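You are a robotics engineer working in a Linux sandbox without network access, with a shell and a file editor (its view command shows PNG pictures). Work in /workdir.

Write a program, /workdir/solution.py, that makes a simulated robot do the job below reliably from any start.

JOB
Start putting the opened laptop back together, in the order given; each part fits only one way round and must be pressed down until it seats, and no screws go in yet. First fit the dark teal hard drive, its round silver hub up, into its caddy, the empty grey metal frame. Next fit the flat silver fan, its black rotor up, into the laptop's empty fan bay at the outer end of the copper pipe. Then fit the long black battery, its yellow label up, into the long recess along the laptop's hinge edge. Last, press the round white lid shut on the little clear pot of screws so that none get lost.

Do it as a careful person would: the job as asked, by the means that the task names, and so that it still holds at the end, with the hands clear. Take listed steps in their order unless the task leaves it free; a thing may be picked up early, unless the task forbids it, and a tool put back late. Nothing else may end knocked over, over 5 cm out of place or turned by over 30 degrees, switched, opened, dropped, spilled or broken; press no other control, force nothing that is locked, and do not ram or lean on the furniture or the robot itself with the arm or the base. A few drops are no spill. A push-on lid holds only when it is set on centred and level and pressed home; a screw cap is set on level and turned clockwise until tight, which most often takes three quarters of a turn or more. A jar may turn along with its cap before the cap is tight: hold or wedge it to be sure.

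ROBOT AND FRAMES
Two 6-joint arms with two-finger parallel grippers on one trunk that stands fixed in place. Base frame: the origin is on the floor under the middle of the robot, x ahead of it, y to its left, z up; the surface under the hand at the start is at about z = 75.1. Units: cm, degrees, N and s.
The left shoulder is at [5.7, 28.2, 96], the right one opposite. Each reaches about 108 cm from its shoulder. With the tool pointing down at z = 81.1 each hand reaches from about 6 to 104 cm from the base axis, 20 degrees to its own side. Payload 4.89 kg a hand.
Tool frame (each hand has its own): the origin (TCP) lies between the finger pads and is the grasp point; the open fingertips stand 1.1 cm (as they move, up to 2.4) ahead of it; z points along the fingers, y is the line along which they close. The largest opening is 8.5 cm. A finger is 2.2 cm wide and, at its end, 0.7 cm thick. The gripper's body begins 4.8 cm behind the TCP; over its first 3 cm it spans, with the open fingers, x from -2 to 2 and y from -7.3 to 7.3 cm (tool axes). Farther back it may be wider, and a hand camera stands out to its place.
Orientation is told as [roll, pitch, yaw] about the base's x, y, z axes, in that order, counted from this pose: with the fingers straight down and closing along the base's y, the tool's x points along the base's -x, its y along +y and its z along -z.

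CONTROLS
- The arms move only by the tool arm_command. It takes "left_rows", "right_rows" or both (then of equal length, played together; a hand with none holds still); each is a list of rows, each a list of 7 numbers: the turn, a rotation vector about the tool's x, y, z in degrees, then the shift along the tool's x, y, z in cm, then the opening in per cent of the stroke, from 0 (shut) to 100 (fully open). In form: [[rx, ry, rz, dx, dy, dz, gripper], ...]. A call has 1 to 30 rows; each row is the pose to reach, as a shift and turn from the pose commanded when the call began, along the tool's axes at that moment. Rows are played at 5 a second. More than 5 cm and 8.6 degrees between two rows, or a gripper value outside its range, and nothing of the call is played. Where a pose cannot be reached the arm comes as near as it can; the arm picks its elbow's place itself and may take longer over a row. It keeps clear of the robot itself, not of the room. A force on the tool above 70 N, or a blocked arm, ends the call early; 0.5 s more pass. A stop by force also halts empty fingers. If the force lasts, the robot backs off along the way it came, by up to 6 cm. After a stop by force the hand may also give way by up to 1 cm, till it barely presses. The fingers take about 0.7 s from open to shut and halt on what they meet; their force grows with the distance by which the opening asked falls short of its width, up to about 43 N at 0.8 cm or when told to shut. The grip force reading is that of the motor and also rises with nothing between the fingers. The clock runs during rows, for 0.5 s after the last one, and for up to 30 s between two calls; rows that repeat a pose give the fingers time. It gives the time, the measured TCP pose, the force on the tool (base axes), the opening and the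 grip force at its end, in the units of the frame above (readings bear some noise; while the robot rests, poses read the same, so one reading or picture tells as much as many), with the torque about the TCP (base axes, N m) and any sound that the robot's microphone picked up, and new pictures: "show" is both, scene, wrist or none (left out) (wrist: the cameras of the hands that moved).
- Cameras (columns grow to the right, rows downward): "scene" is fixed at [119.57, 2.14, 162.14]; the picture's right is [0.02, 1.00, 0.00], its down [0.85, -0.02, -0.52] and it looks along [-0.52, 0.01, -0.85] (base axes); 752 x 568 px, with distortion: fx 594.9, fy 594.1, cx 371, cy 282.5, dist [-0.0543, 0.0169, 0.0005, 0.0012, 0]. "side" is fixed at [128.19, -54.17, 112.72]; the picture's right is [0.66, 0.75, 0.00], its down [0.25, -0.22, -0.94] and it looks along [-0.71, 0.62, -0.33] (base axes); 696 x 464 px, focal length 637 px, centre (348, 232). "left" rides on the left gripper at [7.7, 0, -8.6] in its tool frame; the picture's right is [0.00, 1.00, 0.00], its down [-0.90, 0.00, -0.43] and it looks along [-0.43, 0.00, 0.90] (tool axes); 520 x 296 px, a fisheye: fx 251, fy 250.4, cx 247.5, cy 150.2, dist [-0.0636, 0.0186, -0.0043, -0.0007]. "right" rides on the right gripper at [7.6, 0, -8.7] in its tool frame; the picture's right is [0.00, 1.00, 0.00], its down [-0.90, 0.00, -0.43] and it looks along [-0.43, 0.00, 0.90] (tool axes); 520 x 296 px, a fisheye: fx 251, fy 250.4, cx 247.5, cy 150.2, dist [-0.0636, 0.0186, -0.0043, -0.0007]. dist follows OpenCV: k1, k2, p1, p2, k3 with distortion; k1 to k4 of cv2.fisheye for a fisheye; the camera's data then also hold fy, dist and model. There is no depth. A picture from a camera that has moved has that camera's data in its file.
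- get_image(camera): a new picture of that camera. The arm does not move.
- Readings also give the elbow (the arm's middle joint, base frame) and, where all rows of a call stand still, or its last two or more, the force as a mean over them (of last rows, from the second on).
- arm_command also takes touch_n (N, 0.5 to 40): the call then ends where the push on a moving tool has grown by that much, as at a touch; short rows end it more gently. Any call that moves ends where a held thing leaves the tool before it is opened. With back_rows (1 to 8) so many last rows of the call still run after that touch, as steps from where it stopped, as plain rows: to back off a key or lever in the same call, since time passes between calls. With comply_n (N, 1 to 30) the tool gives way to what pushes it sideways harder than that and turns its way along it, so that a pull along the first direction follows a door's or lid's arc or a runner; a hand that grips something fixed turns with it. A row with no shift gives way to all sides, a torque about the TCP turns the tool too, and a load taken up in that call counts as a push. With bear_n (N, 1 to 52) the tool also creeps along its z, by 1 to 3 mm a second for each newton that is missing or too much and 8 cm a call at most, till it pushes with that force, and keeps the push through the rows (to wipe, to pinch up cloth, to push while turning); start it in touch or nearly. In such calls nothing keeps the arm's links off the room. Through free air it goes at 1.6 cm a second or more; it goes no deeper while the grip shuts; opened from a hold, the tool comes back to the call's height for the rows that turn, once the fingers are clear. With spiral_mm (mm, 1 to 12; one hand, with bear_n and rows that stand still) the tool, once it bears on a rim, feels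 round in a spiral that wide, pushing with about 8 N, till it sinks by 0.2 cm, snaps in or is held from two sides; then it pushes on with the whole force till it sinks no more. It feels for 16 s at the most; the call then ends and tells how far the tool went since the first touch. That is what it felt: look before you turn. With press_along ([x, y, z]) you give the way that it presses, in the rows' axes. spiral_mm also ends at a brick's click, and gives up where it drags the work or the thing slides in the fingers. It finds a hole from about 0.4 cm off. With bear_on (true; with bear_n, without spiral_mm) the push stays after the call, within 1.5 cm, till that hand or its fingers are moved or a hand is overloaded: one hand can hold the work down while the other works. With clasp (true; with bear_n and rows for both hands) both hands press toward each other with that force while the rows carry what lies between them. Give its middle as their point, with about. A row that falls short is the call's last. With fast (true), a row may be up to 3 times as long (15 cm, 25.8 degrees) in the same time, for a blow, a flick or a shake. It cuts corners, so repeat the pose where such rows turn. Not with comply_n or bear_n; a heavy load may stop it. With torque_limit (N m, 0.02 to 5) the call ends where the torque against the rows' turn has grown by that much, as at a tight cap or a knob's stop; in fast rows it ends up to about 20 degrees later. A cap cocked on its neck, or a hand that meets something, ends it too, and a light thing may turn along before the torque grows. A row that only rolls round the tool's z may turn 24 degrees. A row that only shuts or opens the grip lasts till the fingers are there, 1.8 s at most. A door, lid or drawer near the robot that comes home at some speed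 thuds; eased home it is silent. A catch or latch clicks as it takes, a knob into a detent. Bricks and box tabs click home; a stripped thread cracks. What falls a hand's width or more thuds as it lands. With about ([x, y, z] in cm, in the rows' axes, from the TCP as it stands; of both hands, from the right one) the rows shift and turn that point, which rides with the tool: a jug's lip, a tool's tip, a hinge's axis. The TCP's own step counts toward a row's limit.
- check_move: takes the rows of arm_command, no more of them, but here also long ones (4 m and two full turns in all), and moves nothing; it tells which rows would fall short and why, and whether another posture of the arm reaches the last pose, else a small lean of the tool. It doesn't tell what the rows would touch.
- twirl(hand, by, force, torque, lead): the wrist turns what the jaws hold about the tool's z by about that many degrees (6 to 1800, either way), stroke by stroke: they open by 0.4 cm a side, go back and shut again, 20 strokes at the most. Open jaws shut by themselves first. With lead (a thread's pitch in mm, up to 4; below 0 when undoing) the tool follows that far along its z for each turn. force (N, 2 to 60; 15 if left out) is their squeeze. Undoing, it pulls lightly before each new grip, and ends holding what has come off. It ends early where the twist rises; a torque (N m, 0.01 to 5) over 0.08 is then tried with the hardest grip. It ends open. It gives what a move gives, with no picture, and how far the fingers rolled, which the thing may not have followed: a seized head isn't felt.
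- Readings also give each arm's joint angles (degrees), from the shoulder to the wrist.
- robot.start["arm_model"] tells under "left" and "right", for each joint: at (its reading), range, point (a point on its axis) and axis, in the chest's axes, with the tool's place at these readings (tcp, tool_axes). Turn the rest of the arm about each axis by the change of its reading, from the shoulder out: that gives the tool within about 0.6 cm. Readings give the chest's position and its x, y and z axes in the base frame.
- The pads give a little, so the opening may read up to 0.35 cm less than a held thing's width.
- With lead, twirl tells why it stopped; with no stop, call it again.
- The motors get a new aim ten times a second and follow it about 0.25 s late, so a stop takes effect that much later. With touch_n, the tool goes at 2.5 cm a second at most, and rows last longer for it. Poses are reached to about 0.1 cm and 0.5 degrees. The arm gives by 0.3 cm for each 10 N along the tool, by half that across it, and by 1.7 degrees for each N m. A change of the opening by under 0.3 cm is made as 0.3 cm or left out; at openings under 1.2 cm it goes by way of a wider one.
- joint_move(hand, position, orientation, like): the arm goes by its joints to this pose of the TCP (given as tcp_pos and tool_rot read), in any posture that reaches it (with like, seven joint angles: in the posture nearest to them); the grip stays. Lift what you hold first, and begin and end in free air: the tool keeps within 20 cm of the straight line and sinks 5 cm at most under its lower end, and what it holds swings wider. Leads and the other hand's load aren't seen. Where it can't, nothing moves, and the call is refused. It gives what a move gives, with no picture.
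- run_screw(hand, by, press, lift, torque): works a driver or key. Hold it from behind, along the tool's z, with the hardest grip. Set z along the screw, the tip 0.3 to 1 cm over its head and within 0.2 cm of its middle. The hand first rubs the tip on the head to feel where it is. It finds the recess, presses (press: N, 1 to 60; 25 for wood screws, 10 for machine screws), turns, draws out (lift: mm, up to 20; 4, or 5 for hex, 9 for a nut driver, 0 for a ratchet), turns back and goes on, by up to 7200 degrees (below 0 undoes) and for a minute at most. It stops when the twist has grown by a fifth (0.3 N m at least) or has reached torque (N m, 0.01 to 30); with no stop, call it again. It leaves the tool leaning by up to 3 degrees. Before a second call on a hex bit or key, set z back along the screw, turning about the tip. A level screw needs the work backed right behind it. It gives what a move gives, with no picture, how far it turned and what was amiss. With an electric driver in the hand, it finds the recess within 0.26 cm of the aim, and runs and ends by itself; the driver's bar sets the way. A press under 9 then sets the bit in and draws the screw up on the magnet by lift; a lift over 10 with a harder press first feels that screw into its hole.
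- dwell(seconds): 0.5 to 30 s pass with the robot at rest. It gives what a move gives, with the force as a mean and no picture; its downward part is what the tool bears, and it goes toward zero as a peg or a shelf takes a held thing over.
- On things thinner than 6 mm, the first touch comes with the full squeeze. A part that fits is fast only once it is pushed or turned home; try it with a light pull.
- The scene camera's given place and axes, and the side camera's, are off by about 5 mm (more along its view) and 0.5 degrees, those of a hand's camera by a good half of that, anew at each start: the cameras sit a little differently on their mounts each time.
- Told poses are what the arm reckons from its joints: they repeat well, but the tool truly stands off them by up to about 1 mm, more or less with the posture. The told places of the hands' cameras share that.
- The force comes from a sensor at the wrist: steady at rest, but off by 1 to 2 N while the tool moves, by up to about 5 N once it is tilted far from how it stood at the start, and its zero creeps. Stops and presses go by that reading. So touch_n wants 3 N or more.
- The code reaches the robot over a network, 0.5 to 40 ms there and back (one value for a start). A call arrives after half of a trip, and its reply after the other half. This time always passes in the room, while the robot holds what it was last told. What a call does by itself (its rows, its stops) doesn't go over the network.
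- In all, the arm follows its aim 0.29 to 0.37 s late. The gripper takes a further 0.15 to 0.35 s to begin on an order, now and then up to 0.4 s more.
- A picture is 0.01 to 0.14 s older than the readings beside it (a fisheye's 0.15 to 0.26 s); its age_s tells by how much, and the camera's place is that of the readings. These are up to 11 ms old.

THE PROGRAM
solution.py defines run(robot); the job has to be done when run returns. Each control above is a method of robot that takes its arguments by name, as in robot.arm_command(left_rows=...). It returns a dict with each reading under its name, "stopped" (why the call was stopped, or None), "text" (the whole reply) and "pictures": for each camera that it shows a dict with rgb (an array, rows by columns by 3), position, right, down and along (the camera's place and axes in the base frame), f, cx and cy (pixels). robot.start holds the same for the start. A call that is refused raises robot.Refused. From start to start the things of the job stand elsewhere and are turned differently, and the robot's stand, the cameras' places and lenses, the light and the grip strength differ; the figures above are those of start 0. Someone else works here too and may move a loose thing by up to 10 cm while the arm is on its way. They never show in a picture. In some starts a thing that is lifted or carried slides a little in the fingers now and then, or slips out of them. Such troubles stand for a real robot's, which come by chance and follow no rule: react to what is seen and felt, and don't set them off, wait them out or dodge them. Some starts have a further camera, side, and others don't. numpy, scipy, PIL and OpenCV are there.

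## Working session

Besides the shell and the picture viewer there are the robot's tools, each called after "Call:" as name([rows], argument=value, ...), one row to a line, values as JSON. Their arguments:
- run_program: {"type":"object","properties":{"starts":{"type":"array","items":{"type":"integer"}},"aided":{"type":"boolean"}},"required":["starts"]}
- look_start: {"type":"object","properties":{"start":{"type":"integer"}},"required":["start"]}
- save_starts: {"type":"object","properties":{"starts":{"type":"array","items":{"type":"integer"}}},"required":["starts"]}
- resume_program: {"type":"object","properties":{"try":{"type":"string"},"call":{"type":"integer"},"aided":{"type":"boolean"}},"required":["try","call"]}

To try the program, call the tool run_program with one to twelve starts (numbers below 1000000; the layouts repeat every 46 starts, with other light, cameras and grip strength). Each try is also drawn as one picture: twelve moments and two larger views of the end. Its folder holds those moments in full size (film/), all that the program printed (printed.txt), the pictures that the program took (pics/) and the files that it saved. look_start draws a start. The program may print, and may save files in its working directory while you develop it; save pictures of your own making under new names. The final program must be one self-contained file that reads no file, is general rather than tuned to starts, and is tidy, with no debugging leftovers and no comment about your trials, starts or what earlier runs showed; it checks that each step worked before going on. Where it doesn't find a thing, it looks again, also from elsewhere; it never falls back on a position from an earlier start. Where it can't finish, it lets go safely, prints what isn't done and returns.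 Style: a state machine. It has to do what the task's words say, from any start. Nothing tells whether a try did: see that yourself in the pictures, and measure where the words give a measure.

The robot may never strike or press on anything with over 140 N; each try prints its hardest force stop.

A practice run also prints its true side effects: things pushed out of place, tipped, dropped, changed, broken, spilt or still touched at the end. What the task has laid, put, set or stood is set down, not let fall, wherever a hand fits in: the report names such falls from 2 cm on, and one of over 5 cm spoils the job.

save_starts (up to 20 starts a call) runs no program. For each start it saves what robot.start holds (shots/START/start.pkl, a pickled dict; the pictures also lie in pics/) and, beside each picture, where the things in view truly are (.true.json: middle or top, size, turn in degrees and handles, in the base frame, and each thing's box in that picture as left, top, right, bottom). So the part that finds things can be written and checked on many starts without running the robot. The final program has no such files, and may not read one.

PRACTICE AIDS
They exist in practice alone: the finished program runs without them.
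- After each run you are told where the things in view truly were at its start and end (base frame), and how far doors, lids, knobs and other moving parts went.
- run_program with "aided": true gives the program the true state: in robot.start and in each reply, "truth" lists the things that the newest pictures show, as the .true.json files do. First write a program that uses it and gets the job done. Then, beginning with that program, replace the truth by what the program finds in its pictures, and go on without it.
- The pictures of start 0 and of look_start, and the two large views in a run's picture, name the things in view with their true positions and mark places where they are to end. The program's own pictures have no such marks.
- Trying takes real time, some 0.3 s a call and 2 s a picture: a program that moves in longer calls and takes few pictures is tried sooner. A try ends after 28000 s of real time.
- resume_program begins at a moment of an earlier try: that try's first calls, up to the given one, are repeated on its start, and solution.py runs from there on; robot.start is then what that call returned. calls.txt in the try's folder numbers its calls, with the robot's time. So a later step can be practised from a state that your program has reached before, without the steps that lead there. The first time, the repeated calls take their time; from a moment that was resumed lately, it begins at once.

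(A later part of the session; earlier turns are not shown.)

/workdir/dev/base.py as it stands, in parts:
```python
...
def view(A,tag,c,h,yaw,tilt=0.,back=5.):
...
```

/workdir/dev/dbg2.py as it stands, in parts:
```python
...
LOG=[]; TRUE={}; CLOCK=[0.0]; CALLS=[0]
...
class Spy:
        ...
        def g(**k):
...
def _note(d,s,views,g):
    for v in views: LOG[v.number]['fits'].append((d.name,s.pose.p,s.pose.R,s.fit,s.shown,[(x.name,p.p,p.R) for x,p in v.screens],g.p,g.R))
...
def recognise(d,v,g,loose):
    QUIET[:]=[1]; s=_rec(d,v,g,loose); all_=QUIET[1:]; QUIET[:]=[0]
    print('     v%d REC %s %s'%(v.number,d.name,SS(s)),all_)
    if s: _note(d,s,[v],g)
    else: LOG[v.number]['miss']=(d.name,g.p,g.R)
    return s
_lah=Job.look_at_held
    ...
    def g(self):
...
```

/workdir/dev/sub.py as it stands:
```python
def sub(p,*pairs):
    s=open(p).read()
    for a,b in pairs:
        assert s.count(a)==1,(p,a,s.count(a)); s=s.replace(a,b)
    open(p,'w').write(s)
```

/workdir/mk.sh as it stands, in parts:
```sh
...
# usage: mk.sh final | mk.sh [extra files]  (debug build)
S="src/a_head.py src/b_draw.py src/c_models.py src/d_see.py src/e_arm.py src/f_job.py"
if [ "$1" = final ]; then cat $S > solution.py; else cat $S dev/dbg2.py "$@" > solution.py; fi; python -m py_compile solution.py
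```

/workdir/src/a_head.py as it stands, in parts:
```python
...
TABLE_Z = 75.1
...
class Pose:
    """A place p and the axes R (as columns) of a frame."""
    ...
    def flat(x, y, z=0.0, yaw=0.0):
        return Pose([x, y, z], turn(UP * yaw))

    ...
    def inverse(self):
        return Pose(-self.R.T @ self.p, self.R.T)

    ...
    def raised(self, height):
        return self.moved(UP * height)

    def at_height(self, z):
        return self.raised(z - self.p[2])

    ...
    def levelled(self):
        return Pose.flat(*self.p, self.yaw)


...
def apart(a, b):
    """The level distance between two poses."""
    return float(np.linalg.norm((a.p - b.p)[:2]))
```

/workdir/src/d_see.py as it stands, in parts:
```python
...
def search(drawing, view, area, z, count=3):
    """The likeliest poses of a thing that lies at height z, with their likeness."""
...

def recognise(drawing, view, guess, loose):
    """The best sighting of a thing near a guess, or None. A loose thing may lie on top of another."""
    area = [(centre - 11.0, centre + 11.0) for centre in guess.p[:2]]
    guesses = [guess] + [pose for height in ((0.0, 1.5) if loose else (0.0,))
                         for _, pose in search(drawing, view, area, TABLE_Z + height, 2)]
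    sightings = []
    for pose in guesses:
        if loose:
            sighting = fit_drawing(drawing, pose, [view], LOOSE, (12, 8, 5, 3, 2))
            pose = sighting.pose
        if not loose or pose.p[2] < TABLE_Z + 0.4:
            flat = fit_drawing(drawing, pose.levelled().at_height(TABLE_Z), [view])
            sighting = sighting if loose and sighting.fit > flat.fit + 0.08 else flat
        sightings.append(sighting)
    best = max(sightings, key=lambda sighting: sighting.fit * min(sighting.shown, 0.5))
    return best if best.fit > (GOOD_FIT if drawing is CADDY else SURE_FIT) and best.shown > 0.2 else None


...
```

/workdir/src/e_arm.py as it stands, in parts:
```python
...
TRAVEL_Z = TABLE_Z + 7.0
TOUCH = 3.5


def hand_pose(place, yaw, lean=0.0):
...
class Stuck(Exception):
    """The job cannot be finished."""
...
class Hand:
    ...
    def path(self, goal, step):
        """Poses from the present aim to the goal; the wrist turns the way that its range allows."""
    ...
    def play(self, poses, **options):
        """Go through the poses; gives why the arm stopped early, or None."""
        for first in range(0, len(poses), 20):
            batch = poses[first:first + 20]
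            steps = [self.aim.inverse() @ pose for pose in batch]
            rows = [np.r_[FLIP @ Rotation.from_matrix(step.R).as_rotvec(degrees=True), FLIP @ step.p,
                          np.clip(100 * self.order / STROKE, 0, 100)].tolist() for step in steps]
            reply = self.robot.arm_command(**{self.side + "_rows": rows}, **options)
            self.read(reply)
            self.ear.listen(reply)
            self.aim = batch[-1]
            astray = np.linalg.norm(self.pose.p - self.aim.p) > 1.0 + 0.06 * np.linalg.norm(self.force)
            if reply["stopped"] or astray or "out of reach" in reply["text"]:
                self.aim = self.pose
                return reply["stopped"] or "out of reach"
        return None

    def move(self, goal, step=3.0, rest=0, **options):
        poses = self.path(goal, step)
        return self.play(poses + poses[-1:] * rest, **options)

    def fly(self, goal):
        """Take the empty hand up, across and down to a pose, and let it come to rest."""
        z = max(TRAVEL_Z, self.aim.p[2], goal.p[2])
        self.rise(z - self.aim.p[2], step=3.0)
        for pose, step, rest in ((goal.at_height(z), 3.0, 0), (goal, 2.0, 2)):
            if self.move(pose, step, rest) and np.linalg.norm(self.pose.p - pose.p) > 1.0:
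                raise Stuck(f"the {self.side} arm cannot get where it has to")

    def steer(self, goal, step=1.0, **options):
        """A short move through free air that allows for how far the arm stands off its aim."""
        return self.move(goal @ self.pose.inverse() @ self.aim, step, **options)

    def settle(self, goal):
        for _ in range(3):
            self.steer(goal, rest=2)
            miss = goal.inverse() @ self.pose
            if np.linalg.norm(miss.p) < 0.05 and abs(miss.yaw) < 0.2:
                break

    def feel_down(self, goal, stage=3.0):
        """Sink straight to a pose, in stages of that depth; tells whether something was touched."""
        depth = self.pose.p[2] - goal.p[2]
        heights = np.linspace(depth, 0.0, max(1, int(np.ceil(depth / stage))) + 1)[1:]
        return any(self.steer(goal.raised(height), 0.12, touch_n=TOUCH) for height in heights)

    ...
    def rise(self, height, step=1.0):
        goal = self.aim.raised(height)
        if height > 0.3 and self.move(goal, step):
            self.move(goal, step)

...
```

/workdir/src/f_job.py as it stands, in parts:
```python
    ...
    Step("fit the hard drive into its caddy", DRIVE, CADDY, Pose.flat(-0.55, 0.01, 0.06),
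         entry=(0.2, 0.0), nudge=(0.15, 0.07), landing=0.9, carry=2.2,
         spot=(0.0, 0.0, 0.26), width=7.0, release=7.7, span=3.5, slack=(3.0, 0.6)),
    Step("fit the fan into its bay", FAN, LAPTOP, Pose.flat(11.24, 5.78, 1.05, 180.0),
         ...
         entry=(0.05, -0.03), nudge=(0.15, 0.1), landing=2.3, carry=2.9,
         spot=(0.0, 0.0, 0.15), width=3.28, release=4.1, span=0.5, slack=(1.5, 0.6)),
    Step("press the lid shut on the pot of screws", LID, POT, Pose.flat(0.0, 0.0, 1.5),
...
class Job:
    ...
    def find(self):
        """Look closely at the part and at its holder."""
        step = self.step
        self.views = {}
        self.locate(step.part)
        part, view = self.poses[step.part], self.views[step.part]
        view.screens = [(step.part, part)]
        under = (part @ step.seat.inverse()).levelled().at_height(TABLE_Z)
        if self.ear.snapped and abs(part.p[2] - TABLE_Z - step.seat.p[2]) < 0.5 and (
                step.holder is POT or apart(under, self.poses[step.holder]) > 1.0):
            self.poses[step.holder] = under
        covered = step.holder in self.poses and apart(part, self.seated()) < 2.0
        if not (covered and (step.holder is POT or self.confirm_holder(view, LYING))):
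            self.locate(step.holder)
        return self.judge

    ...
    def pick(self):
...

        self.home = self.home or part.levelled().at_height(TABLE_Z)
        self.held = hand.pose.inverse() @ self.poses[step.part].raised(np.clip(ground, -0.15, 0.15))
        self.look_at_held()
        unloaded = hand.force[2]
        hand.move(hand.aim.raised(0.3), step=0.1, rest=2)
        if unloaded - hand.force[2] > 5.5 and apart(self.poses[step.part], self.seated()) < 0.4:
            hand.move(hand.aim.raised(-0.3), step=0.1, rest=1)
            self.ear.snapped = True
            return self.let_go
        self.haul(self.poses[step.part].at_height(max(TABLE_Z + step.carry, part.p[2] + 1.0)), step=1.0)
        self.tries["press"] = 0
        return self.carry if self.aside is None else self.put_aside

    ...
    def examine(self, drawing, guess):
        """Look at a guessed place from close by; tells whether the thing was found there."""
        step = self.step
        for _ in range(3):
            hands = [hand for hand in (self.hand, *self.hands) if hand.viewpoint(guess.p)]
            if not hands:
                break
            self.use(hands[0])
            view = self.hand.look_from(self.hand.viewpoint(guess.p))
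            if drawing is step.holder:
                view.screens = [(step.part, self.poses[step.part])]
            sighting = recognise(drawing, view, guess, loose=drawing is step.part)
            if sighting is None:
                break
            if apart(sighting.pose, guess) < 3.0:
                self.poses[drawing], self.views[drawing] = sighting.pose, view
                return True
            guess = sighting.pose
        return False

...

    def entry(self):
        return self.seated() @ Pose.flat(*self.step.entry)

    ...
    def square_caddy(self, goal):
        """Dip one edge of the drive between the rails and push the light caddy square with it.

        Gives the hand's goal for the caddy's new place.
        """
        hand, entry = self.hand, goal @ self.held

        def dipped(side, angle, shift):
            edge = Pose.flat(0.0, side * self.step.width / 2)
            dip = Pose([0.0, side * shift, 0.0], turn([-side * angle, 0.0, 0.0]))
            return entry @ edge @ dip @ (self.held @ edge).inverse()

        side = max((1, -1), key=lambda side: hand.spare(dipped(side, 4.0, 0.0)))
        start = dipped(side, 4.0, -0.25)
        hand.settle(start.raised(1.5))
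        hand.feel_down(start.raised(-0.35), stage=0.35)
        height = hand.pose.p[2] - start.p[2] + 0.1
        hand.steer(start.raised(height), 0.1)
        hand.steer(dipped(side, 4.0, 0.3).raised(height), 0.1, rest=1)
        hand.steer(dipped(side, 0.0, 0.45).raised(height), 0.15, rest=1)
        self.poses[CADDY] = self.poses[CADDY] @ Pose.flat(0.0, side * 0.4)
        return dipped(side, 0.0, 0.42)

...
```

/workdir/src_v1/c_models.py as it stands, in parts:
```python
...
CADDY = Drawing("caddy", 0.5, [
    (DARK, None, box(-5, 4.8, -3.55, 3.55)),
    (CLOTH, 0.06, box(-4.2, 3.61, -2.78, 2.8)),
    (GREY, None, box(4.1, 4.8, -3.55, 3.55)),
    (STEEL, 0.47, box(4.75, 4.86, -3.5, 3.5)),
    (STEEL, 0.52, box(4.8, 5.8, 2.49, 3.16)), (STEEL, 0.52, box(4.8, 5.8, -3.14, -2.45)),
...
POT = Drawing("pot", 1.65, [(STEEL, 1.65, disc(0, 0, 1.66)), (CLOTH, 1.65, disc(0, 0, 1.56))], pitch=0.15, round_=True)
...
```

```bash
cd /workdir && awk '/^t185/,/^t240/' runs/021_start63/trace.txt | cut -c1-200 | head -40; echo; awk '/^t168/,/^t225/' runs/021_start89/trace.txt | cut -c1-200 | head -30; grep -n -B8 -A8 "70" runs/021_start89/trace.txt | grep -B8 -A8 STOP | cut -c1-220 | tail -30
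```

```text
t185 c115 JUDGE hard drive [right] miss (0.38 -0.00 0.18 | 0.03 t1.9) snapped False
t185 c115 PRESS hard drive [right] 
     v23 hard drive (93.00 -6.29 75.34 | 57.63 t1.9) fit 0.99 shown 0.83 moved 0.04 
     feel True off goal (0.18 0.08 0.60 | -0.12 t0.3) tip 0.97 F [-0.8 -1.4 -0.1] w 3.46
      >> t216 heard: snap
     push [7, 9, 12, 15, 19, 22, 25, 28, 31, 34, 38, 41, 44, 47, 34, 8] sank 0.81 True
      >> t220 STOP stopped in row 3 (right hand): the held thing left the tool; the commanded pose is now the measured 
t220 c139 FIND hard drive [right] 
     v24 REC hard drive (92.80 -6.44 75.10 | 57.85 t0.0) fit 0.99 shown 1.00 [0.98, 0.99, 0.98, 0.99, 0.09, 0.08, 0.91, 0.99, 0.08]
     v24 caddy (93.03 -6.00 75.10 | 57.77 t0.0) fit 0.88 shown 0.66 moved 0.16 
t225 c143 JUDGE hard drive [right] miss (0.05 -0.05 -0.06 | 0.08 t0.0) snapped True
t225 c143 FIND fan [right] 
     v25 REC fan (96.01 15.98 75.10 | -90.05 t0.0) fit 1.00 shown 1.00 [1.0, 1.0, 1.0, 1.0, 0.2, 0.13, 1.0, 1.0, 0.21]
     v26 laptop (54.66 13.38 75.10 | 91.35 t0.0) fit 0.93 shown 1.35 moved 0.05 [-0.08  0.27 -0.27  0.02 -0.06 -0.12]
t257 c160 JUDGE fan [left] miss (9.61 47.18 -1.05 | -1.40 t0.0) snapped False
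t257 c160 PLAN fan [left] 
t257 c160 SLIDE fan [left] 
     v29 fan (96.03 15.97 75.10 | -89.83 t0.0) fit 0.99 shown 0.86 moved 0.03 
     feel True off goal (0.02 0.05 0.53 | 0.05 t0.4) tip 0.74 F [0.4 1.1 0.2] w 4.48
t274 c167 FIND fan [left] 
     v30 REC fan (92.12 16.51 75.10 | -90.55 t0.0) fit 0.99 shown 1.00 [0.99, 0.99, 0.99, 0.99, 0.07, 0.05, 0.99, 0.99]
     v31 laptop (54.64 13.38 75.10 | 91.23 t0.0) fit 0.93 shown 1.34 moved 0.02 [-0.05  0.27 -0.28  0.01 -0.14 -0.02]
t291 c180 JUDGE fan [left] miss (8.91 43.32 -1.05 | -1.78 t0.0) snapped False
t291 c180 PLAN fan [left] 
t291 c180 PICK fan [left] left 0 0 spare 1.2 15.2 aside None
     v34 fan (92.17 16.50 75.10 | -90.72 t0.0) fit 0.99 shown 1.00 moved 0.05 
     feel True off goal (-0.01 -0.03 0.39 | -0.18 t0.4) tip 0.01 F [0.7 1.3 0.5] w 8.19
     v35 fan (92.16 16.51 75.10 | -90.72 t0.0) fit 0.99 shown 0.93 moved 0.02 
     v36 HELD (0.79 -0.53 -1.65 | 0.03 t0.1) [0.93, 0.95, 0.95, 0.95]
t311 c192 CARRY fan [left] held (0.79 -0.53 -1.65 | 0.03 t0.1) w 7.24
     v37 HELD (0.81 -0.52 -1.65 | 0.05 t0.1) [0.91, 0.94, 0.94, 0.94]
      >> t315 STOP stopped in row 5 (left hand): the held thing left the tool; the commanded pose is now the measured o
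t316 c196 LET_GO fan [left] held (0.81 -0.52 -1.65 | 0.05 t0.1) w 6.26 miss (5.86 14.24 1.77 | -0.48 t0.4)
t320 c198 FIND fan [left] 
     v38 REC fan (68.62 18.28 76.35 | -85.12 t5.0) fit 0.99 shown 1.00 [0.23, 0.99, 0.17, 0.17, 0.99, 0.1]
     v39 REC fan (68.58 18.26 76.36 | -85.16 t5.7) fit 0.99 shown 1.00 [0.99, 0.99, 0.18, 0.19, 0.99, 0.19]
     v40 laptop (54.64 13.38 75.10 | 91.32 t0.0) fit 0.93 shown 1.36 moved 0.00 [-0.09  0.29 -0.28  0.05 -0.06 -0.07]
t343 c215 JUDGE fan [left] miss (6.68 19.83 0.21 | 3.51 t5.7) snapped False
t343 c215 PLAN fan [left] 
t343 c215 PICK fan [left] left 0 0 spare 21.7 15.2 aside None

t168 c91 JUDGE hard drive [left] miss (0.16 -0.20 -0.06 | -0.72 t0.0) snapped False
t168 c91 PRESS hard drive [left] 
      >> t184 right hand out of reach, approached as far as the arm can: row 3 (row 3: joint 3 at its end (1 is at the shoulder); short by 0.6 cm and 0.0 degrees)
     v19 hard drive (89.88 -2.49 75.10 | 104.06 t0.0) fit 0.64 shown 0.68 moved 0.18 
     feel True off goal (0.17 -0.00 0.96 | 0.15 t0.1) tip 1.08 F [-0.3 -0.7  1. ] w 3.55
      >> t203 heard: snap
     push [7, 10, 12, 15, 18, 21, 23, 25, 4] sank 0.21 True
t209 c112 FIND hard drive [right] 
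     v20 REC hard drive (89.73 -2.86 75.10 | 104.71 t0.0) fit 1.00 shown 1.00 [1.0, 1.0, 1.0, 1.0, 0.09, 0.09, 0.99, 1.0, 0.03]
     v20 caddy (89.56 -2.34 75.10 | 104.76 t0.0) fit 0.80 shown 0.71 moved 0.14 
t212 c116 JUDGE hard drive [right] miss (-0.00 -0.04 -0.06 | -0.05 t0.0) snapped True
t212 c116 FIND fan [right] 
      >> t216 right hand out of reach, approached as far as the arm can: row 5 (row 5: joint 3 at its end (1 is at the shoulder); short by 1.8 cm and 0.0 degrees)
      >> t216 right hand out of reach, approached as far as the arm can: row 1 (row 1: joint 3 at its end (1 is at the shoulder); short by 1.2 cm and 0.0 degrees)
      >> t229 left hand out of reach, approached as far as the arm can: row 1 (row 1: joint 3 at its end (1 is at the shoulder); short by 0.8 cm and 0.0 degrees)
     v21 REC fan (96.03 20.96 75.10 | -90.02 t0.0) fit 0.99 shown 1.00 [1.0, 0.99, 1.0, 0.99, 0.05, 0.05, 1.0, 0.99, 0.17]
     v22 laptop (54.65 18.36 75.10 | 91.14 t0.0) fit 0.93 shown 1.35 moved 0.10 [-0.02  0.24 -0.01  0.09 -0.1   0.15]
t246 c134 JUDGE fan [left] miss (9.46 47.20 -1.05 | -1.16 t0.0) snapped False
t246 c134 PLAN fan [left] 
t246 c134 SLIDE fan [left] 
     v25 fan (96.02 20.96 75.10 | -89.93 t0.0) fit 0.99 shown 0.86 moved 0.01 
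     feel True off goal (0.07 -0.02 0.46 | 0.12 t0.1) tip 0.68 F [-1.   0.3  0.6] w 4.48
t262 c141 FIND fan [left] 
     v26 REC fan (93.63 21.29 75.10 | -90.10 t0.0) fit 0.99 shown 1.00 [0.99, 0.99, 0.99, 0.99, 0.15, 0.15, 0.99, 0.99, 0.14]
     v27 laptop (54.67 18.36 75.10 | 91.31 t0.0) fit 0.93 shown 1.34 moved 0.02 [-0.04  0.26  0.    0.15 -0.04  0.03]
t280 c154 JUDGE fan [left] miss (9.19 44.79 -1.05 | -1.41 t0.0) snapped False
t280 c154 PLAN fan [left] 
t280 c154 PICK fan [left] left 0 0 spare 0.9 13.6 aside None
     v30 fan (93.68 21.34 75.10 | -89.08 t0.0) fit 0.84 shown 1.00 moved 0.07 
     feel True off goal (0.04 -0.00 0.35 | -0.12 t0.0) tip -0.03 F [-0.2  0.5  0.5] w 8.21
95-     v45 laptop (54.67 18.37 75.10 | 91.13 t0.0) fit 0.90 shown 0.10 moved 0.02 
96-t380 c222 LOWER battery [left] held (0.01 0.06 -2.50 | -179.94 t0.4) w 3.29
97-     v46 HELD (0.02 0.03 -2.50 | -179.97 t0.4) [0.99, 1.0, 0.89, 0.88]
98-     v46 laptop (54.68 18.29 75.10 | 91.12 t0.0) fit 0.80 shown 0.10 moved 0.08 
99-     feel True off goal (0.02 -0.03 0.49 | 0.21 t0.2) tip 1.47 F [-1.4  0.1 -2.2] w 3.29
100-      >> t398 heard: snap
101-     push [3, 8, 12, 18, 6] sank 0.18 True
102-t400 c238 LET_GO battery [left] held (0.02 0.03 -2.50 | -179.97 t0.4) w 3.29 miss (0.05 0.02 -0.04 | 0.21 t0.1)
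103:      >> t402 STOP stopped in row 1 (left hand): the force on the tool passed its limit at 70 N (the readings are from 
104-t404 c240 FIND battery [left] 
105-     v47 REC battery (44.02 17.52 76.21 | 91.34 t0.8) fit 1.00 shown 1.00 [1.0, 1.0, 0.17, 0.17, 1.0, 0.14]
106-     v47 laptop (54.66 18.38 75.10 | 91.14 t0.0) fit 0.90 shown 0.38 moved 0.09 
107-t409 c244 JUDGE battery [left] miss (-0.02 0.01 -0.01 | 0.20 t0.8) snapped True
108-t409 c244 FIND lid [left] 
109-     v48 REC lid (62.01 -13.00 75.10 | 0.00 t0.0) fit 1.00 shown 0.66 [1.0, 1.0, 1.0, 1.0, 0.0, 0.0, 0.53, 0.0]
110-     v49 REC pot (65.34 -3.97 75.10 | 0.00 t0.0) fit 1.00 shown 1.00 [1.0, 1.0]
111-t418 c250 JUDGE lid [left] miss (-3.33 -9.03 -1.50 | 0.00 t0.0) snapped False
```

```bash
cd /workdir && for d in runs/021*; do echo == $d; awk '/LOWER fan/{p=1} /FIND battery/{p=0} p&&/feel|push|>>|LET_GO|JUDGE|PRESS/{print}' $d/trace.txt | cut -c1-170; done
```

```text
== runs/021_start100
      >> t256 heard: snap
     feel True off goal (-0.04 -0.04 0.35 | 0.20 t0.1) tip 1.31 F [-0.3 -0.4  0. ] w 7.25
     push [5, 6] sank 0.02 True
t259 c163 LET_GO fan [left] held (0.86 -0.54 -1.78 | -0.34 t0.6) w 7.25 miss (-0.02 -0.01 -0.02 | 0.20 t0.1)
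t268 c169 JUDGE fan [left] miss (0.00 0.01 -0.05 | 0.21 t0.4) snapped True
== runs/021_start101
== runs/021_start63
     feel True off goal (-0.01 -0.07 0.42 | -0.08 t0.3) tip 1.44 F [ 0.6  0.5 -1. ] w 7.24
      >> t382 heard: snap
     push [2, 9, 3] sank 0.02 True
t384 c246 LET_GO fan [left] held (0.76 -0.54 -1.85 | -0.48 t0.1) w 7.24 miss (0.00 -0.01 0.05 | 0.02 t0.2)
t393 c252 JUDGE fan [left] miss (0.00 -0.00 0.02 | 0.38 t0.2) snapped True
== runs/021_start69
== runs/021_start83
     feel True off goal (-0.05 -0.02 0.41 | 0.28 t0.2) tip 1.23 F [ 0.5  1.1 -0.5] w 7.23
      >> t351 heard: snap
     push [3, 9, 14, 3] sank 0.05 True
t354 c224 LET_GO fan [left] held (0.78 -0.53 -1.65 | 0.21 t0.2) w 7.23 miss (0.02 -0.00 0.01 | 0.28 t0.1)
      >> t356 heard: pop
      >> t358 heard: snap
t364 c230 JUDGE fan [left] miss (0.03 0.01 -0.06 | -0.04 t0.5) snapped True
== runs/021_start89
     feel True off goal (-0.05 0.02 0.37 | -0.13 t0.1) tip 1.26 F [-0.4  0.3 -0.7] w 7.22
      >> t322 heard: snap
     push [4, 9, 3] sank 0.01 True
t325 c185 LET_GO fan [left] held (0.84 -0.55 -1.72 | -1.05 t0.0) w 7.22 miss (-0.02 0.01 0.01 | -0.13 t0.0)
t334 c191 JUDGE fan [left] miss (0.01 -0.01 0.01 | 0.17 t0.1) snapped True
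== runs/021_start93
     feel True off goal (0.05 -0.03 0.42 | -0.17 t0.2) tip 1.25 F [ 0.2 -0.2 -0.5] w 7.24
      >> t212 heard: snap
     push [3, 8, 3] sank 0.05 True
t215 c131 LET_GO fan [left] held (0.83 -0.54 -1.66 | 0.18 t0.4) w 7.24 miss (0.01 0.02 0.02 | -0.17 t0.1)
t224 c137 JUDGE fan [left] miss (-0.00 0.01 -0.04 | -0.52 t0.4) snapped True
== runs/021_start95
     feel True off goal (-0.04 -0.05 0.46 | 0.19 t0.4) tip 1.33 F [ 0.5 -0.3  0.4] w 7.2
      >> t360 heard: snap
     push [4, 10, 7] sank 0.09 True
t362 c223 LET_GO fan [left] held (1.07 -0.57 -1.76 | -0.75 t1.0) w 7.2 miss (0.01 -0.02 0.02 | 0.19 t0.3)
t372 c229 JUDGE fan [left] miss (0.01 0.01 -0.02 | -0.03 t0.1) snapped True
== runs/021_start98
     feel True off goal (-0.02 -0.03 0.49 | 0.22 t0.3) tip 1.33 F [-0.8  0.2 -0.4] w 7.24
      >> t302 heard: snap
     push [0, 8, 6] sank 0.13 True
t304 c202 LET_GO fan [left] held (0.77 -0.56 -1.66 | -0.06 t0.2) w 7.24 miss (0.02 0.04 0.02 | 0.22 t0.2)
      >> t307 heard: pop
t314 c208 JUDGE fan [left] miss (0.02 0.01 -0.08 | 0.06 t0.4) snapped False
t314 c208 PRESS fan [left] 
      >> t321 heard: snap
     feel True off goal (0.01 -0.05 0.74 | 0.11 t0.1) tip 1.80 F [ 0.1 -0.3 -0.5] w 4.39
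     push [5, 5] sank 0.00 True
t328 c219 JUDGE fan [left] miss (-0.00 0.00 -0.01 | 0.20 t0.3) snapped True
== runs/021_start99
     feel True off goal (-0.05 -0.01 0.41 | 0.20 t0.3) tip 1.28 F [-0.1  0.5  0.2] w 7.26
      >> t227 heard: snap
     push [-1, 9, 4] sank 0.05 True
t229 c136 LET_GO fan [left] held (0.91 -0.59 -1.69 | 0.17 t0.8) w 7.26 miss (-0.02 -0.00 0.01 | 0.30 t0.3)
t239 c142 JUDGE fan [left] miss (0.00 0.00 -0.01 | 0.05 t0.2) snapped True
```

```bash
cd /workdir && ls runs/021_start89; sed -n 234,243p runs/021_start89/calls.txt | cut -c1-400; cat runs/021_start89/printed.txt | tail -5; grep -h "hardest" -r runs/021*/ 2>/dev/null | head
```

```text
calls.txt
film
film.png
log.pkl
pics
printed.txt
solution.py
trace.txt
234 395.4 s arm_command
235 396.6 s arm_command
236 397.9 s arm_command
237 399.1 s arm_command
238 400.4 s arm_command
239 402.3 s arm_command
240 403.6 s arm_command
241 405.1 s arm_command
242 407.7 s arm_command
243 409.0 s arm_command
hard drive f SLIDE f p c l g f P SHORT f fan f SHORT SHORT SHORT SLIDE f p c l g f battery f p c l g f lid f p c l g f
```

```bash
cd /workdir && for d in runs/01[789]* runs/021*; do echo == $d $(grep -c "passed its limit" $d/trace.txt); awk '/LOWER battery/{p=1} /FIND lid/{p=0} p&&/feel|push|>>|LET_GO/{print}' $d/trace.txt | cut -c1-150 | tail -5; done 2>/dev/null | grep -v "snap$" | head -90
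```

```text
== runs/017_start46 0
     feel True off goal (-0.05 -0.04 0.44 | -0.10 t0.1) tip 1.41 F [ 1.   0.  -0.5] w 3.29
     push [2, 9, 11, 16, 19, 23, 0] sank 0.12 True
t357 c248 LET_GO battery [left] held (0.02 0.02 -2.49 | -179.78 t0.1) w 3.29 miss (0.05 -0.01 -0.03 | -0.10 t0.3)
== runs/017_start48 0
     feel True off goal (0.05 0.00 0.55 | 0.25 t0.6) tip 1.54 F [-1.9 -2.4  0.1] w 3.15
     push [2, 8, 13, 17, -2] sank 0.11 True
t263 c174 LET_GO battery [left] held (0.03 -0.09 -2.52 | 179.92 t0.1) w 3.2 miss (-0.02 -0.03 0.09 | 0.15 t0.8)
== runs/017_start50 0
     feel True off goal (0.06 -0.00 0.65 | 0.02 t0.1) tip 1.60 F [ 0.2 -0.7 -1.7] w 3.33
     push [-1, 3, 9, 11, 17, 22, 1] sank 0.32 True
t578 c353 LET_GO battery [left] held (0.10 0.04 -2.46 | -179.82 t0.4) w 3.33 miss (-0.04 -0.05 -0.02 | 0.02 t0.4)
== runs/017_start51 0
     feel True off goal (0.05 -0.02 0.60 | -0.12 t0.1) tip 1.52 F [-0.3 -1.6 -1.9] w 3.26
     push [2, 8, 10, 16, 21, 0] sank 0.21 True
t314 c193 LET_GO battery [left] held (-0.01 0.02 -2.44 | -179.89 t0.2) w 3.26 miss (-0.05 0.02 0.04 | -0.12 t0.5)
== runs/018_start57 0
     push [3, 9, 14, 20, 28, 32, 38, 42, 48, 5] sank 0.04 False
     feel True off goal (0.04 -0.12 0.79 | 0.00 t0.5) tip 1.79 F [ 0.3  0.2 -1. ] w 3.15
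     feel True off goal (0.03 0.06 0.84 | 0.01 t0.4) tip 1.83 F [ 0.2  0.5 -1.5] w 3.15
     feel True off goal (0.00 0.03 1.91 | 0.00 t0.4) tip 1.84 F [ 0.5  0.3 -1.1] w 3.15
t536 c382 LET_GO battery [left] held (-0.04 -0.10 -2.53 | 179.87 t0.2) w 3.15 miss (0.04 0.14 0.49 | 0.01 t0.4)
== runs/018_start58 0
     feel True off goal (-0.03 0.02 0.51 | -0.23 t0.4) tip 1.56 F [ 0.8 -0.7 -1.7] w 3.29
     push [0, 5, 10, 12, 19, 3] sank 0.26 True
t350 c236 LET_GO battery [left] held (0.05 0.02 -2.58 | -179.89 t1.4) w 3.29 miss (0.02 -0.03 -0.10 | -0.22 t0.6)
== runs/018_start63 0
     feel True off goal (-0.07 -0.02 0.96 | 0.01 t0.4) tip 1.92 F [ 0.5  0.7 -2.8] w 3.25
     feel True off goal (-0.15 -0.02 0.75 | -0.04 t1.1) tip 1.72 F [0.4 1.6 1.6] w 3.25
     push [3, 8, 10, 14, 17, 8] sank 0.34 True
t838 c602 LET_GO battery [left] held (0.02 -0.02 -2.49 | 179.99 t0.1) w 3.25 miss (-0.05 0.04 0.06 | 0.06 t1.4)
== runs/018_start71 0
     feel True off goal (0.01 -0.01 0.50 | 0.03 t0.1) tip 1.41 F [-0.8  0.3 -2. ] w 3.32
     push [2, 10, 12, 18, 4] sank 0.15 True
t319 c205 LET_GO battery [left] held (-0.03 0.07 -2.43 | -179.93 t0.4) w 3.32 miss (0.06 -0.02 0.00 | -0.07 t0.1)
== runs/018_start73 0
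     feel True off goal (-0.03 0.02 0.48 | 0.13 t0.1) tip 1.42 F [-0.5  0.  -0.9] w 3.32
     push [2, 7, 13, 17, 2] sank 0.13 True
t380 c263 LET_GO battery [left] held (0.02 0.05 -2.45 | -179.99 t0.1) w 3.32 miss (0.07 -0.01 -0.00 | 0.13 t0.1)
== runs/018_start91 0
     feel True off goal (0.04 -0.01 0.45 | -0.31 t0.2) tip 1.37 F [-0.1 -0.2 -1. ] w 3.32
     push [3, 6, 11, 14, 19, 2] sank 0.17 True
t259 c162 LET_GO battery [left] held (0.07 0.05 -2.44 | 179.82 t0.1) w 3.32 miss (0.00 -0.00 -0.07 | -0.31 t0.2)
== runs/019_start57 0
     feel True off goal (-0.00 -0.03 0.89 | 0.17 t0.2) tip 1.84 F [ 0.   0.1 -1.9] w 3.26
     push [1, 3, 4, 9, 13, 16, 4] sank 0.50 True
t270 c184 LET_GO battery [left] held (-0.06 -0.04 -2.48 | 179.99 t0.3) w 3.29 miss (-0.00 0.01 0.04 | 0.27 t1.1)
== runs/019_start58 0
     feel True off goal (0.06 -0.01 0.49 | -0.24 t0.2) tip 1.43 F [ 0.6 -0.1 -1.2] w 3.31
     push [4, 9, 13, 17, 4] sank 0.13 True
t286 c186 LET_GO battery [left] held (-0.02 0.02 -2.46 | -179.89 t0.4) w 3.31 miss (-0.00 0.00 0.01 | -0.14 t0.3)
== runs/019_start63 2
== runs/019_start73 0
     feel True off goal (0.02 -0.00 0.44 | -0.01 t0.2) tip 1.40 F [0.  1.  1.2] w 3.28
     push [4, 8, 10, 16, 3] sank 0.11 True
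t303 c208 LET_GO battery [left] held (0.01 0.04 -2.47 | -179.82 t0.5) w 3.28 miss (0.05 -0.00 -0.02 | 0.09 t0.2)
== runs/021_start100 0
     feel True off goal (-0.05 0.09 0.89 | 0.02 t0.7) tip 1.88 F [-0.6 -1.1  0.7] w 3.2
     push [1, 3, 6, 10, 13, 9] sank 0.44 True
t331 c212 LET_GO battery [left] held (-0.01 -0.05 -2.52 | -179.65 t0.1) w 3.2 miss (0.07 0.06 0.10 | 0.13 t1.0)
== runs/021_start101 0
== runs/021_start63 0
     feel True off goal (0.04 0.01 0.93 | 0.06 t0.3) tip 1.87 F [ 0.4  0.2 -2.7] w 3.29
     push [0, 2, 2, 8, 12, 17, 23, 3] sank 0.52 True
t455 c296 LET_GO battery [left] held (-0.02 0.04 -2.46 | 179.83 t0.3) w 3.29 miss (0.05 0.06 0.06 | 0.05 t1.1)
== runs/021_start69 0
== runs/021_start83 0
     feel True off goal (0.00 0.01 0.55 | 0.01 t0.5) tip 1.47 F [ 0.   0.1 -1.7] w 3.27
     push [3, 10, 12, 18, 4] sank 0.17 True
t428 c275 LET_GO battery [left] held (0.07 0.04 -2.45 | -179.96 t0.3) w 3.27 miss (0.02 0.01 0.03 | -0.10 t0.6)
      >> t462 right hand out of reach, approached as far as the arm can: row 4 (row 4: joint 3 at its end (1 is at the shoulder); short by 1.1 cm and 
== runs/021_start89 1
     feel True off goal (0.02 -0.03 0.49 | 0.21 t0.2) tip 1.47 F [-1.4  0.1 -2.2] w 3.29
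     push [3, 8, 12, 18, 6] sank 0.18 True
t400 c238 LET_GO battery [left] held (0.02 0.03 -2.50 | -179.97 t0.4) w 3.29 miss (0.05 0.02 -0.04 | 0.21 t0.1)
      >> t402 STOP stopped in row 1 (left hand): the force on the tool passed its limit at 70 N (the readings are from 
== runs/021_start93 0
     feel True off goal (0.04 0.01 0.50 | 0.18 t0.3) tip 1.54 F [-0.5 -3.3 -1.5] w 3.32
     push [1, 4, 7, 12, 16, 3] sank 0.25 True
t291 c183 LET_GO battery [left] held (0.12 0.04 -2.58 | 179.94 t1.5) w 3.32 miss (-0.07 -0.01 -0.10 | 0.19 t0.6)
== runs/021_start95 0
     feel True off goal (0.03 -0.04 0.50 | -0.15 t0.7) tip 1.41 F [1.3 0.4 1.6] w 3.28
     push [5, 8, 13, 21, 7] sank 0.13 True
t437 c274 LET_GO battery [left] held (0.01 0.01 -2.43 | -179.72 t0.1) w 3.28 miss (0.01 0.03 0.02 | -0.05 t0.9)
== runs/021_start98 0
     feel True off goal (0.00 -0.03 0.61 | -0.13 t0.3) tip 1.53 F [-0.2 -0.1 -2.7] w 3.33
     push [1, 6, 8, 14, 4] sank 0.25 True
t481 c326 LET_GO battery [left] held (0.01 0.01 -2.44 | 179.88 t0.3) w 3.33 miss (0.01 -0.03 0.01 | -0.23 t0.4)
== runs/021_start99 0
     feel True off goal (0.01 -0.02 0.56 | -0.11 t0.5) tip 1.52 F [ 0.  -0.4 -0.6] w 3.27
```

```bash
cd /workdir && cat > tmp/e1.py <<'EOF'
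import sys; sys.path.insert(0,'dev')
from sub import sub
sub('src/e_arm.py',
('''        z = max(TRAVEL_Z, self.aim.p[2], goal.p[2])
        self.rise(z - self.aim.p[2], step=3.0)
        for pose, step, rest in ((goal.at_height(z), 3.0, 0), (goal, 2.0, 2)):
            if self.move(pose, step, rest) and np.linalg.norm(self.pose.p - pose.p) > 1.0:
                raise Stuck(f"the {self.side} arm cannot get where it has to")
''','''        self.rise(TRAVEL_Z - self.aim.p[2], step=3.0)
        for pose, step, rest in ((goal.at_height(max(TRAVEL_Z, goal.p[2])), 3.0, 0), (goal, 2.0, 2)):
            for _ in range(4):
                if self.move(pose, step, rest) != OUT_OF_REACH:
                    break
            if np.linalg.norm(self.pose.p - pose.p) > 1.5:
                raise Stuck(f"the {self.side} arm cannot get where it has to")
'''),
('''            if reply["stopped"] or astray or "out of reach" in reply["text"]:
                self.aim = self.pose
                return reply["stopped"] or "out of reach"
''','''            short = OUT_OF_REACH in reply["text"] or (astray and not reply["stopped"])
            if short or reply["stopped"]:
                self.aim = self.pose
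                return OUT_OF_REACH if short else reply["stopped"]
'''),
('''TOUCH = 3.5
''','''TOUCH = 3.5
OUT_OF_REACH = "out of reach"
'''))
sub('src/f_job.py',
('entry=(0.2, 0.0), nudge=(0.15, 0.07)','entry=(0.13, 0.0), nudge=(0.12, 0.07)'),
('spot=(0.0, 0.0, 0.26), width=7.0','spot=(0.0, 0.0, 0.3), width=7.0'),
('release=4.1','release=3.75'),
('''            self.ear.snapped = True
            return self.let_go''','''            self.ear.snapped = self.ear.loosened = True
            return self.let_go'''),
('''        hand.settle(start.raised(1.5))
        hand.feel_down(start.raised(-0.35), stage=0.35)
        height = hand.pose.p[2] - start.p[2] + 0.1
        hand.steer(start.raised(height), 0.1)
''','''        hand.settle(start.raised(1.5))
        unloaded = hand.force[2]
        hand.feel_down(start.raised(-0.35), stage=0.35)
        height = hand.pose.p[2] - start.p[2] + 0.1 + 0.04 * np.clip(hand.force[2] - unloaded, 0.0, 3.0)
        hand.settle(start.raised(height))       # a fingertip that still touched a rail would drag the caddy
'''),
('''        under = (part @ step.seat.inverse()).levelled().at_height(TABLE_Z)
        if self.ear.snapped and abs(part.p[2] - TABLE_Z - step.seat.p[2]) < 0.5 and (
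                step.holder is POT or apart(under, self.poses[step.holder]) > 1.0):
            self.poses[step.holder] = under
''','''        if self.ear.snapped and abs(part.p[2] - TABLE_Z - step.seat.p[2]) < 0.5 and (
                step.holder is POT or apart(self.under(), self.poses[step.holder]) > 1.0):
            self.poses[step.holder] = self.under()
'''),
('''            if drawing is step.holder:
                view.screens = [(step.part, self.poses[step.part])]
            sighting = recognise(drawing, view, guess, loose=drawing is step.part)
''','''            guesses = [guess]
            if drawing is step.holder:
                view.screens = [(step.part, self.poses[step.part])]
            if drawing is CADDY:        # with the drive lying in it, too little shows for a search
                guesses += [self.under() @ Pose.flat(x, 0.0) for x in (0.0, 1.2, -1.2, 2.4, -2.4)]
            sighting = recognise(drawing, view, guesses, loose=drawing is step.part)
'''),
('''    def entry(self):
''','''    def under(self):
        """Where the holder would be if the part were seated in it."""
        return (self.poses[self.step.part] @ self.step.seat.inverse()).levelled().at_height(TABLE_Z)

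    def entry(self):
'''))
sub('src/d_see.py',
('''def recognise(drawing, view, guess, loose):
    """The best sighting of a thing near a guess, or None. A loose thing may lie on top of another."""
    area = [(centre - 11.0, centre + 11.0) for centre in guess.p[:2]]
    guesses = [guess] + [pose for height in ((0.0, 1.5) if loose else (0.0,))
                         for _, pose in search(drawing, view, area, TABLE_Z + height, 2)]
    sightings = []
    for pose in guesses:
''','''def recognise(drawing, view, guesses, loose):
    """The best sighting of a thing near the guesses, or None. A loose thing may lie on top of another."""
    area = [(centre - 11.0, centre + 11.0) for centre in guesses[0].p[:2]]
    found = [pose for height in ((0.0, 1.5) if loose else (0.0,))
             for _, pose in search(drawing, view, area, TABLE_Z + height, 2)]
    sightings = []
    for pose in guesses + found:
'''))
sub('dev/dbg2.py',("    if s: _note(d,s,[v],g)\n    else: LOG[v.number]['miss']=(d.name,g.p,g.R)","    g=g[0]\n    if s: _note(d,s,[v],g)\n    else: LOG[v.number]['miss']=(d.name,g.p,g.R)"))
EOF
python tmp/e1.py && ./mk.sh && cat dev/show.py | head -40
```

```text
exec(open('/workdir/dev/vis.py').read())
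D={d.name:d for d in (DRIVE,CADDY,FAN,BATTERY,POT,LID,LAPTOP)}
def getlog(run): return pickle.load(open(glob.glob(f'/workdir/runs/{run}*/log.pkl')[0],'rb'))
def mkview(e):
    if isinstance(e['pic']['rgb'],bytes): e['pic']=dict(e['pic'],rgb=cv2.imdecode(np.frombuffer(e['pic']['rgb'],np.uint8),1))
    if e['pose'] is None: return View(e['pic'])
    return View(e['pic'],e['mount'],Pose(*e['pose'])@Pose([0,0,0],FLIP),e['w'])
if __name__=='__main__':
    L=getlog(sys.argv[1]); f=float(sys.argv[3]) if len(sys.argv)>3 else 1.5; ims=[]
    if sys.argv[2]=='list':
        for i,e in enumerate(L): print(i,e['side'],e['time'],[(x[0],round(x[3],2)) for x in e['fits']])
        sys.exit()
    for i in eval('['+sys.argv[2]+']'):
        e=L[i]; v=mkview(e); im=np.ascontiguousarray(viz.up(viz.gam(v.rgb),f))
        if len(sys.argv)<=4:
          for n,p,R,fit,shown,scr,*_ in {x[0]:x for x in e['fits']}.values():
            v.screens=[(D[a],Pose(b,c)) for a,b,c in scr]; overlay(v,D[n],Pose(p,R),f,(255,0,255) if n not in ('caddy','laptop','pot') else (0,255,0),im)
        ims.append(viz.lab(im,'%d t%.0f '%(i,e['time'])+' '.join('%s %.2f'%(x[0][:4],x[3]) for x in e['fits'][-3:])))
    viz.save('/workdir/tmp/a.png',viz.sheet(ims,max(1,int(1600/ims[0].shape[1]))))
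```

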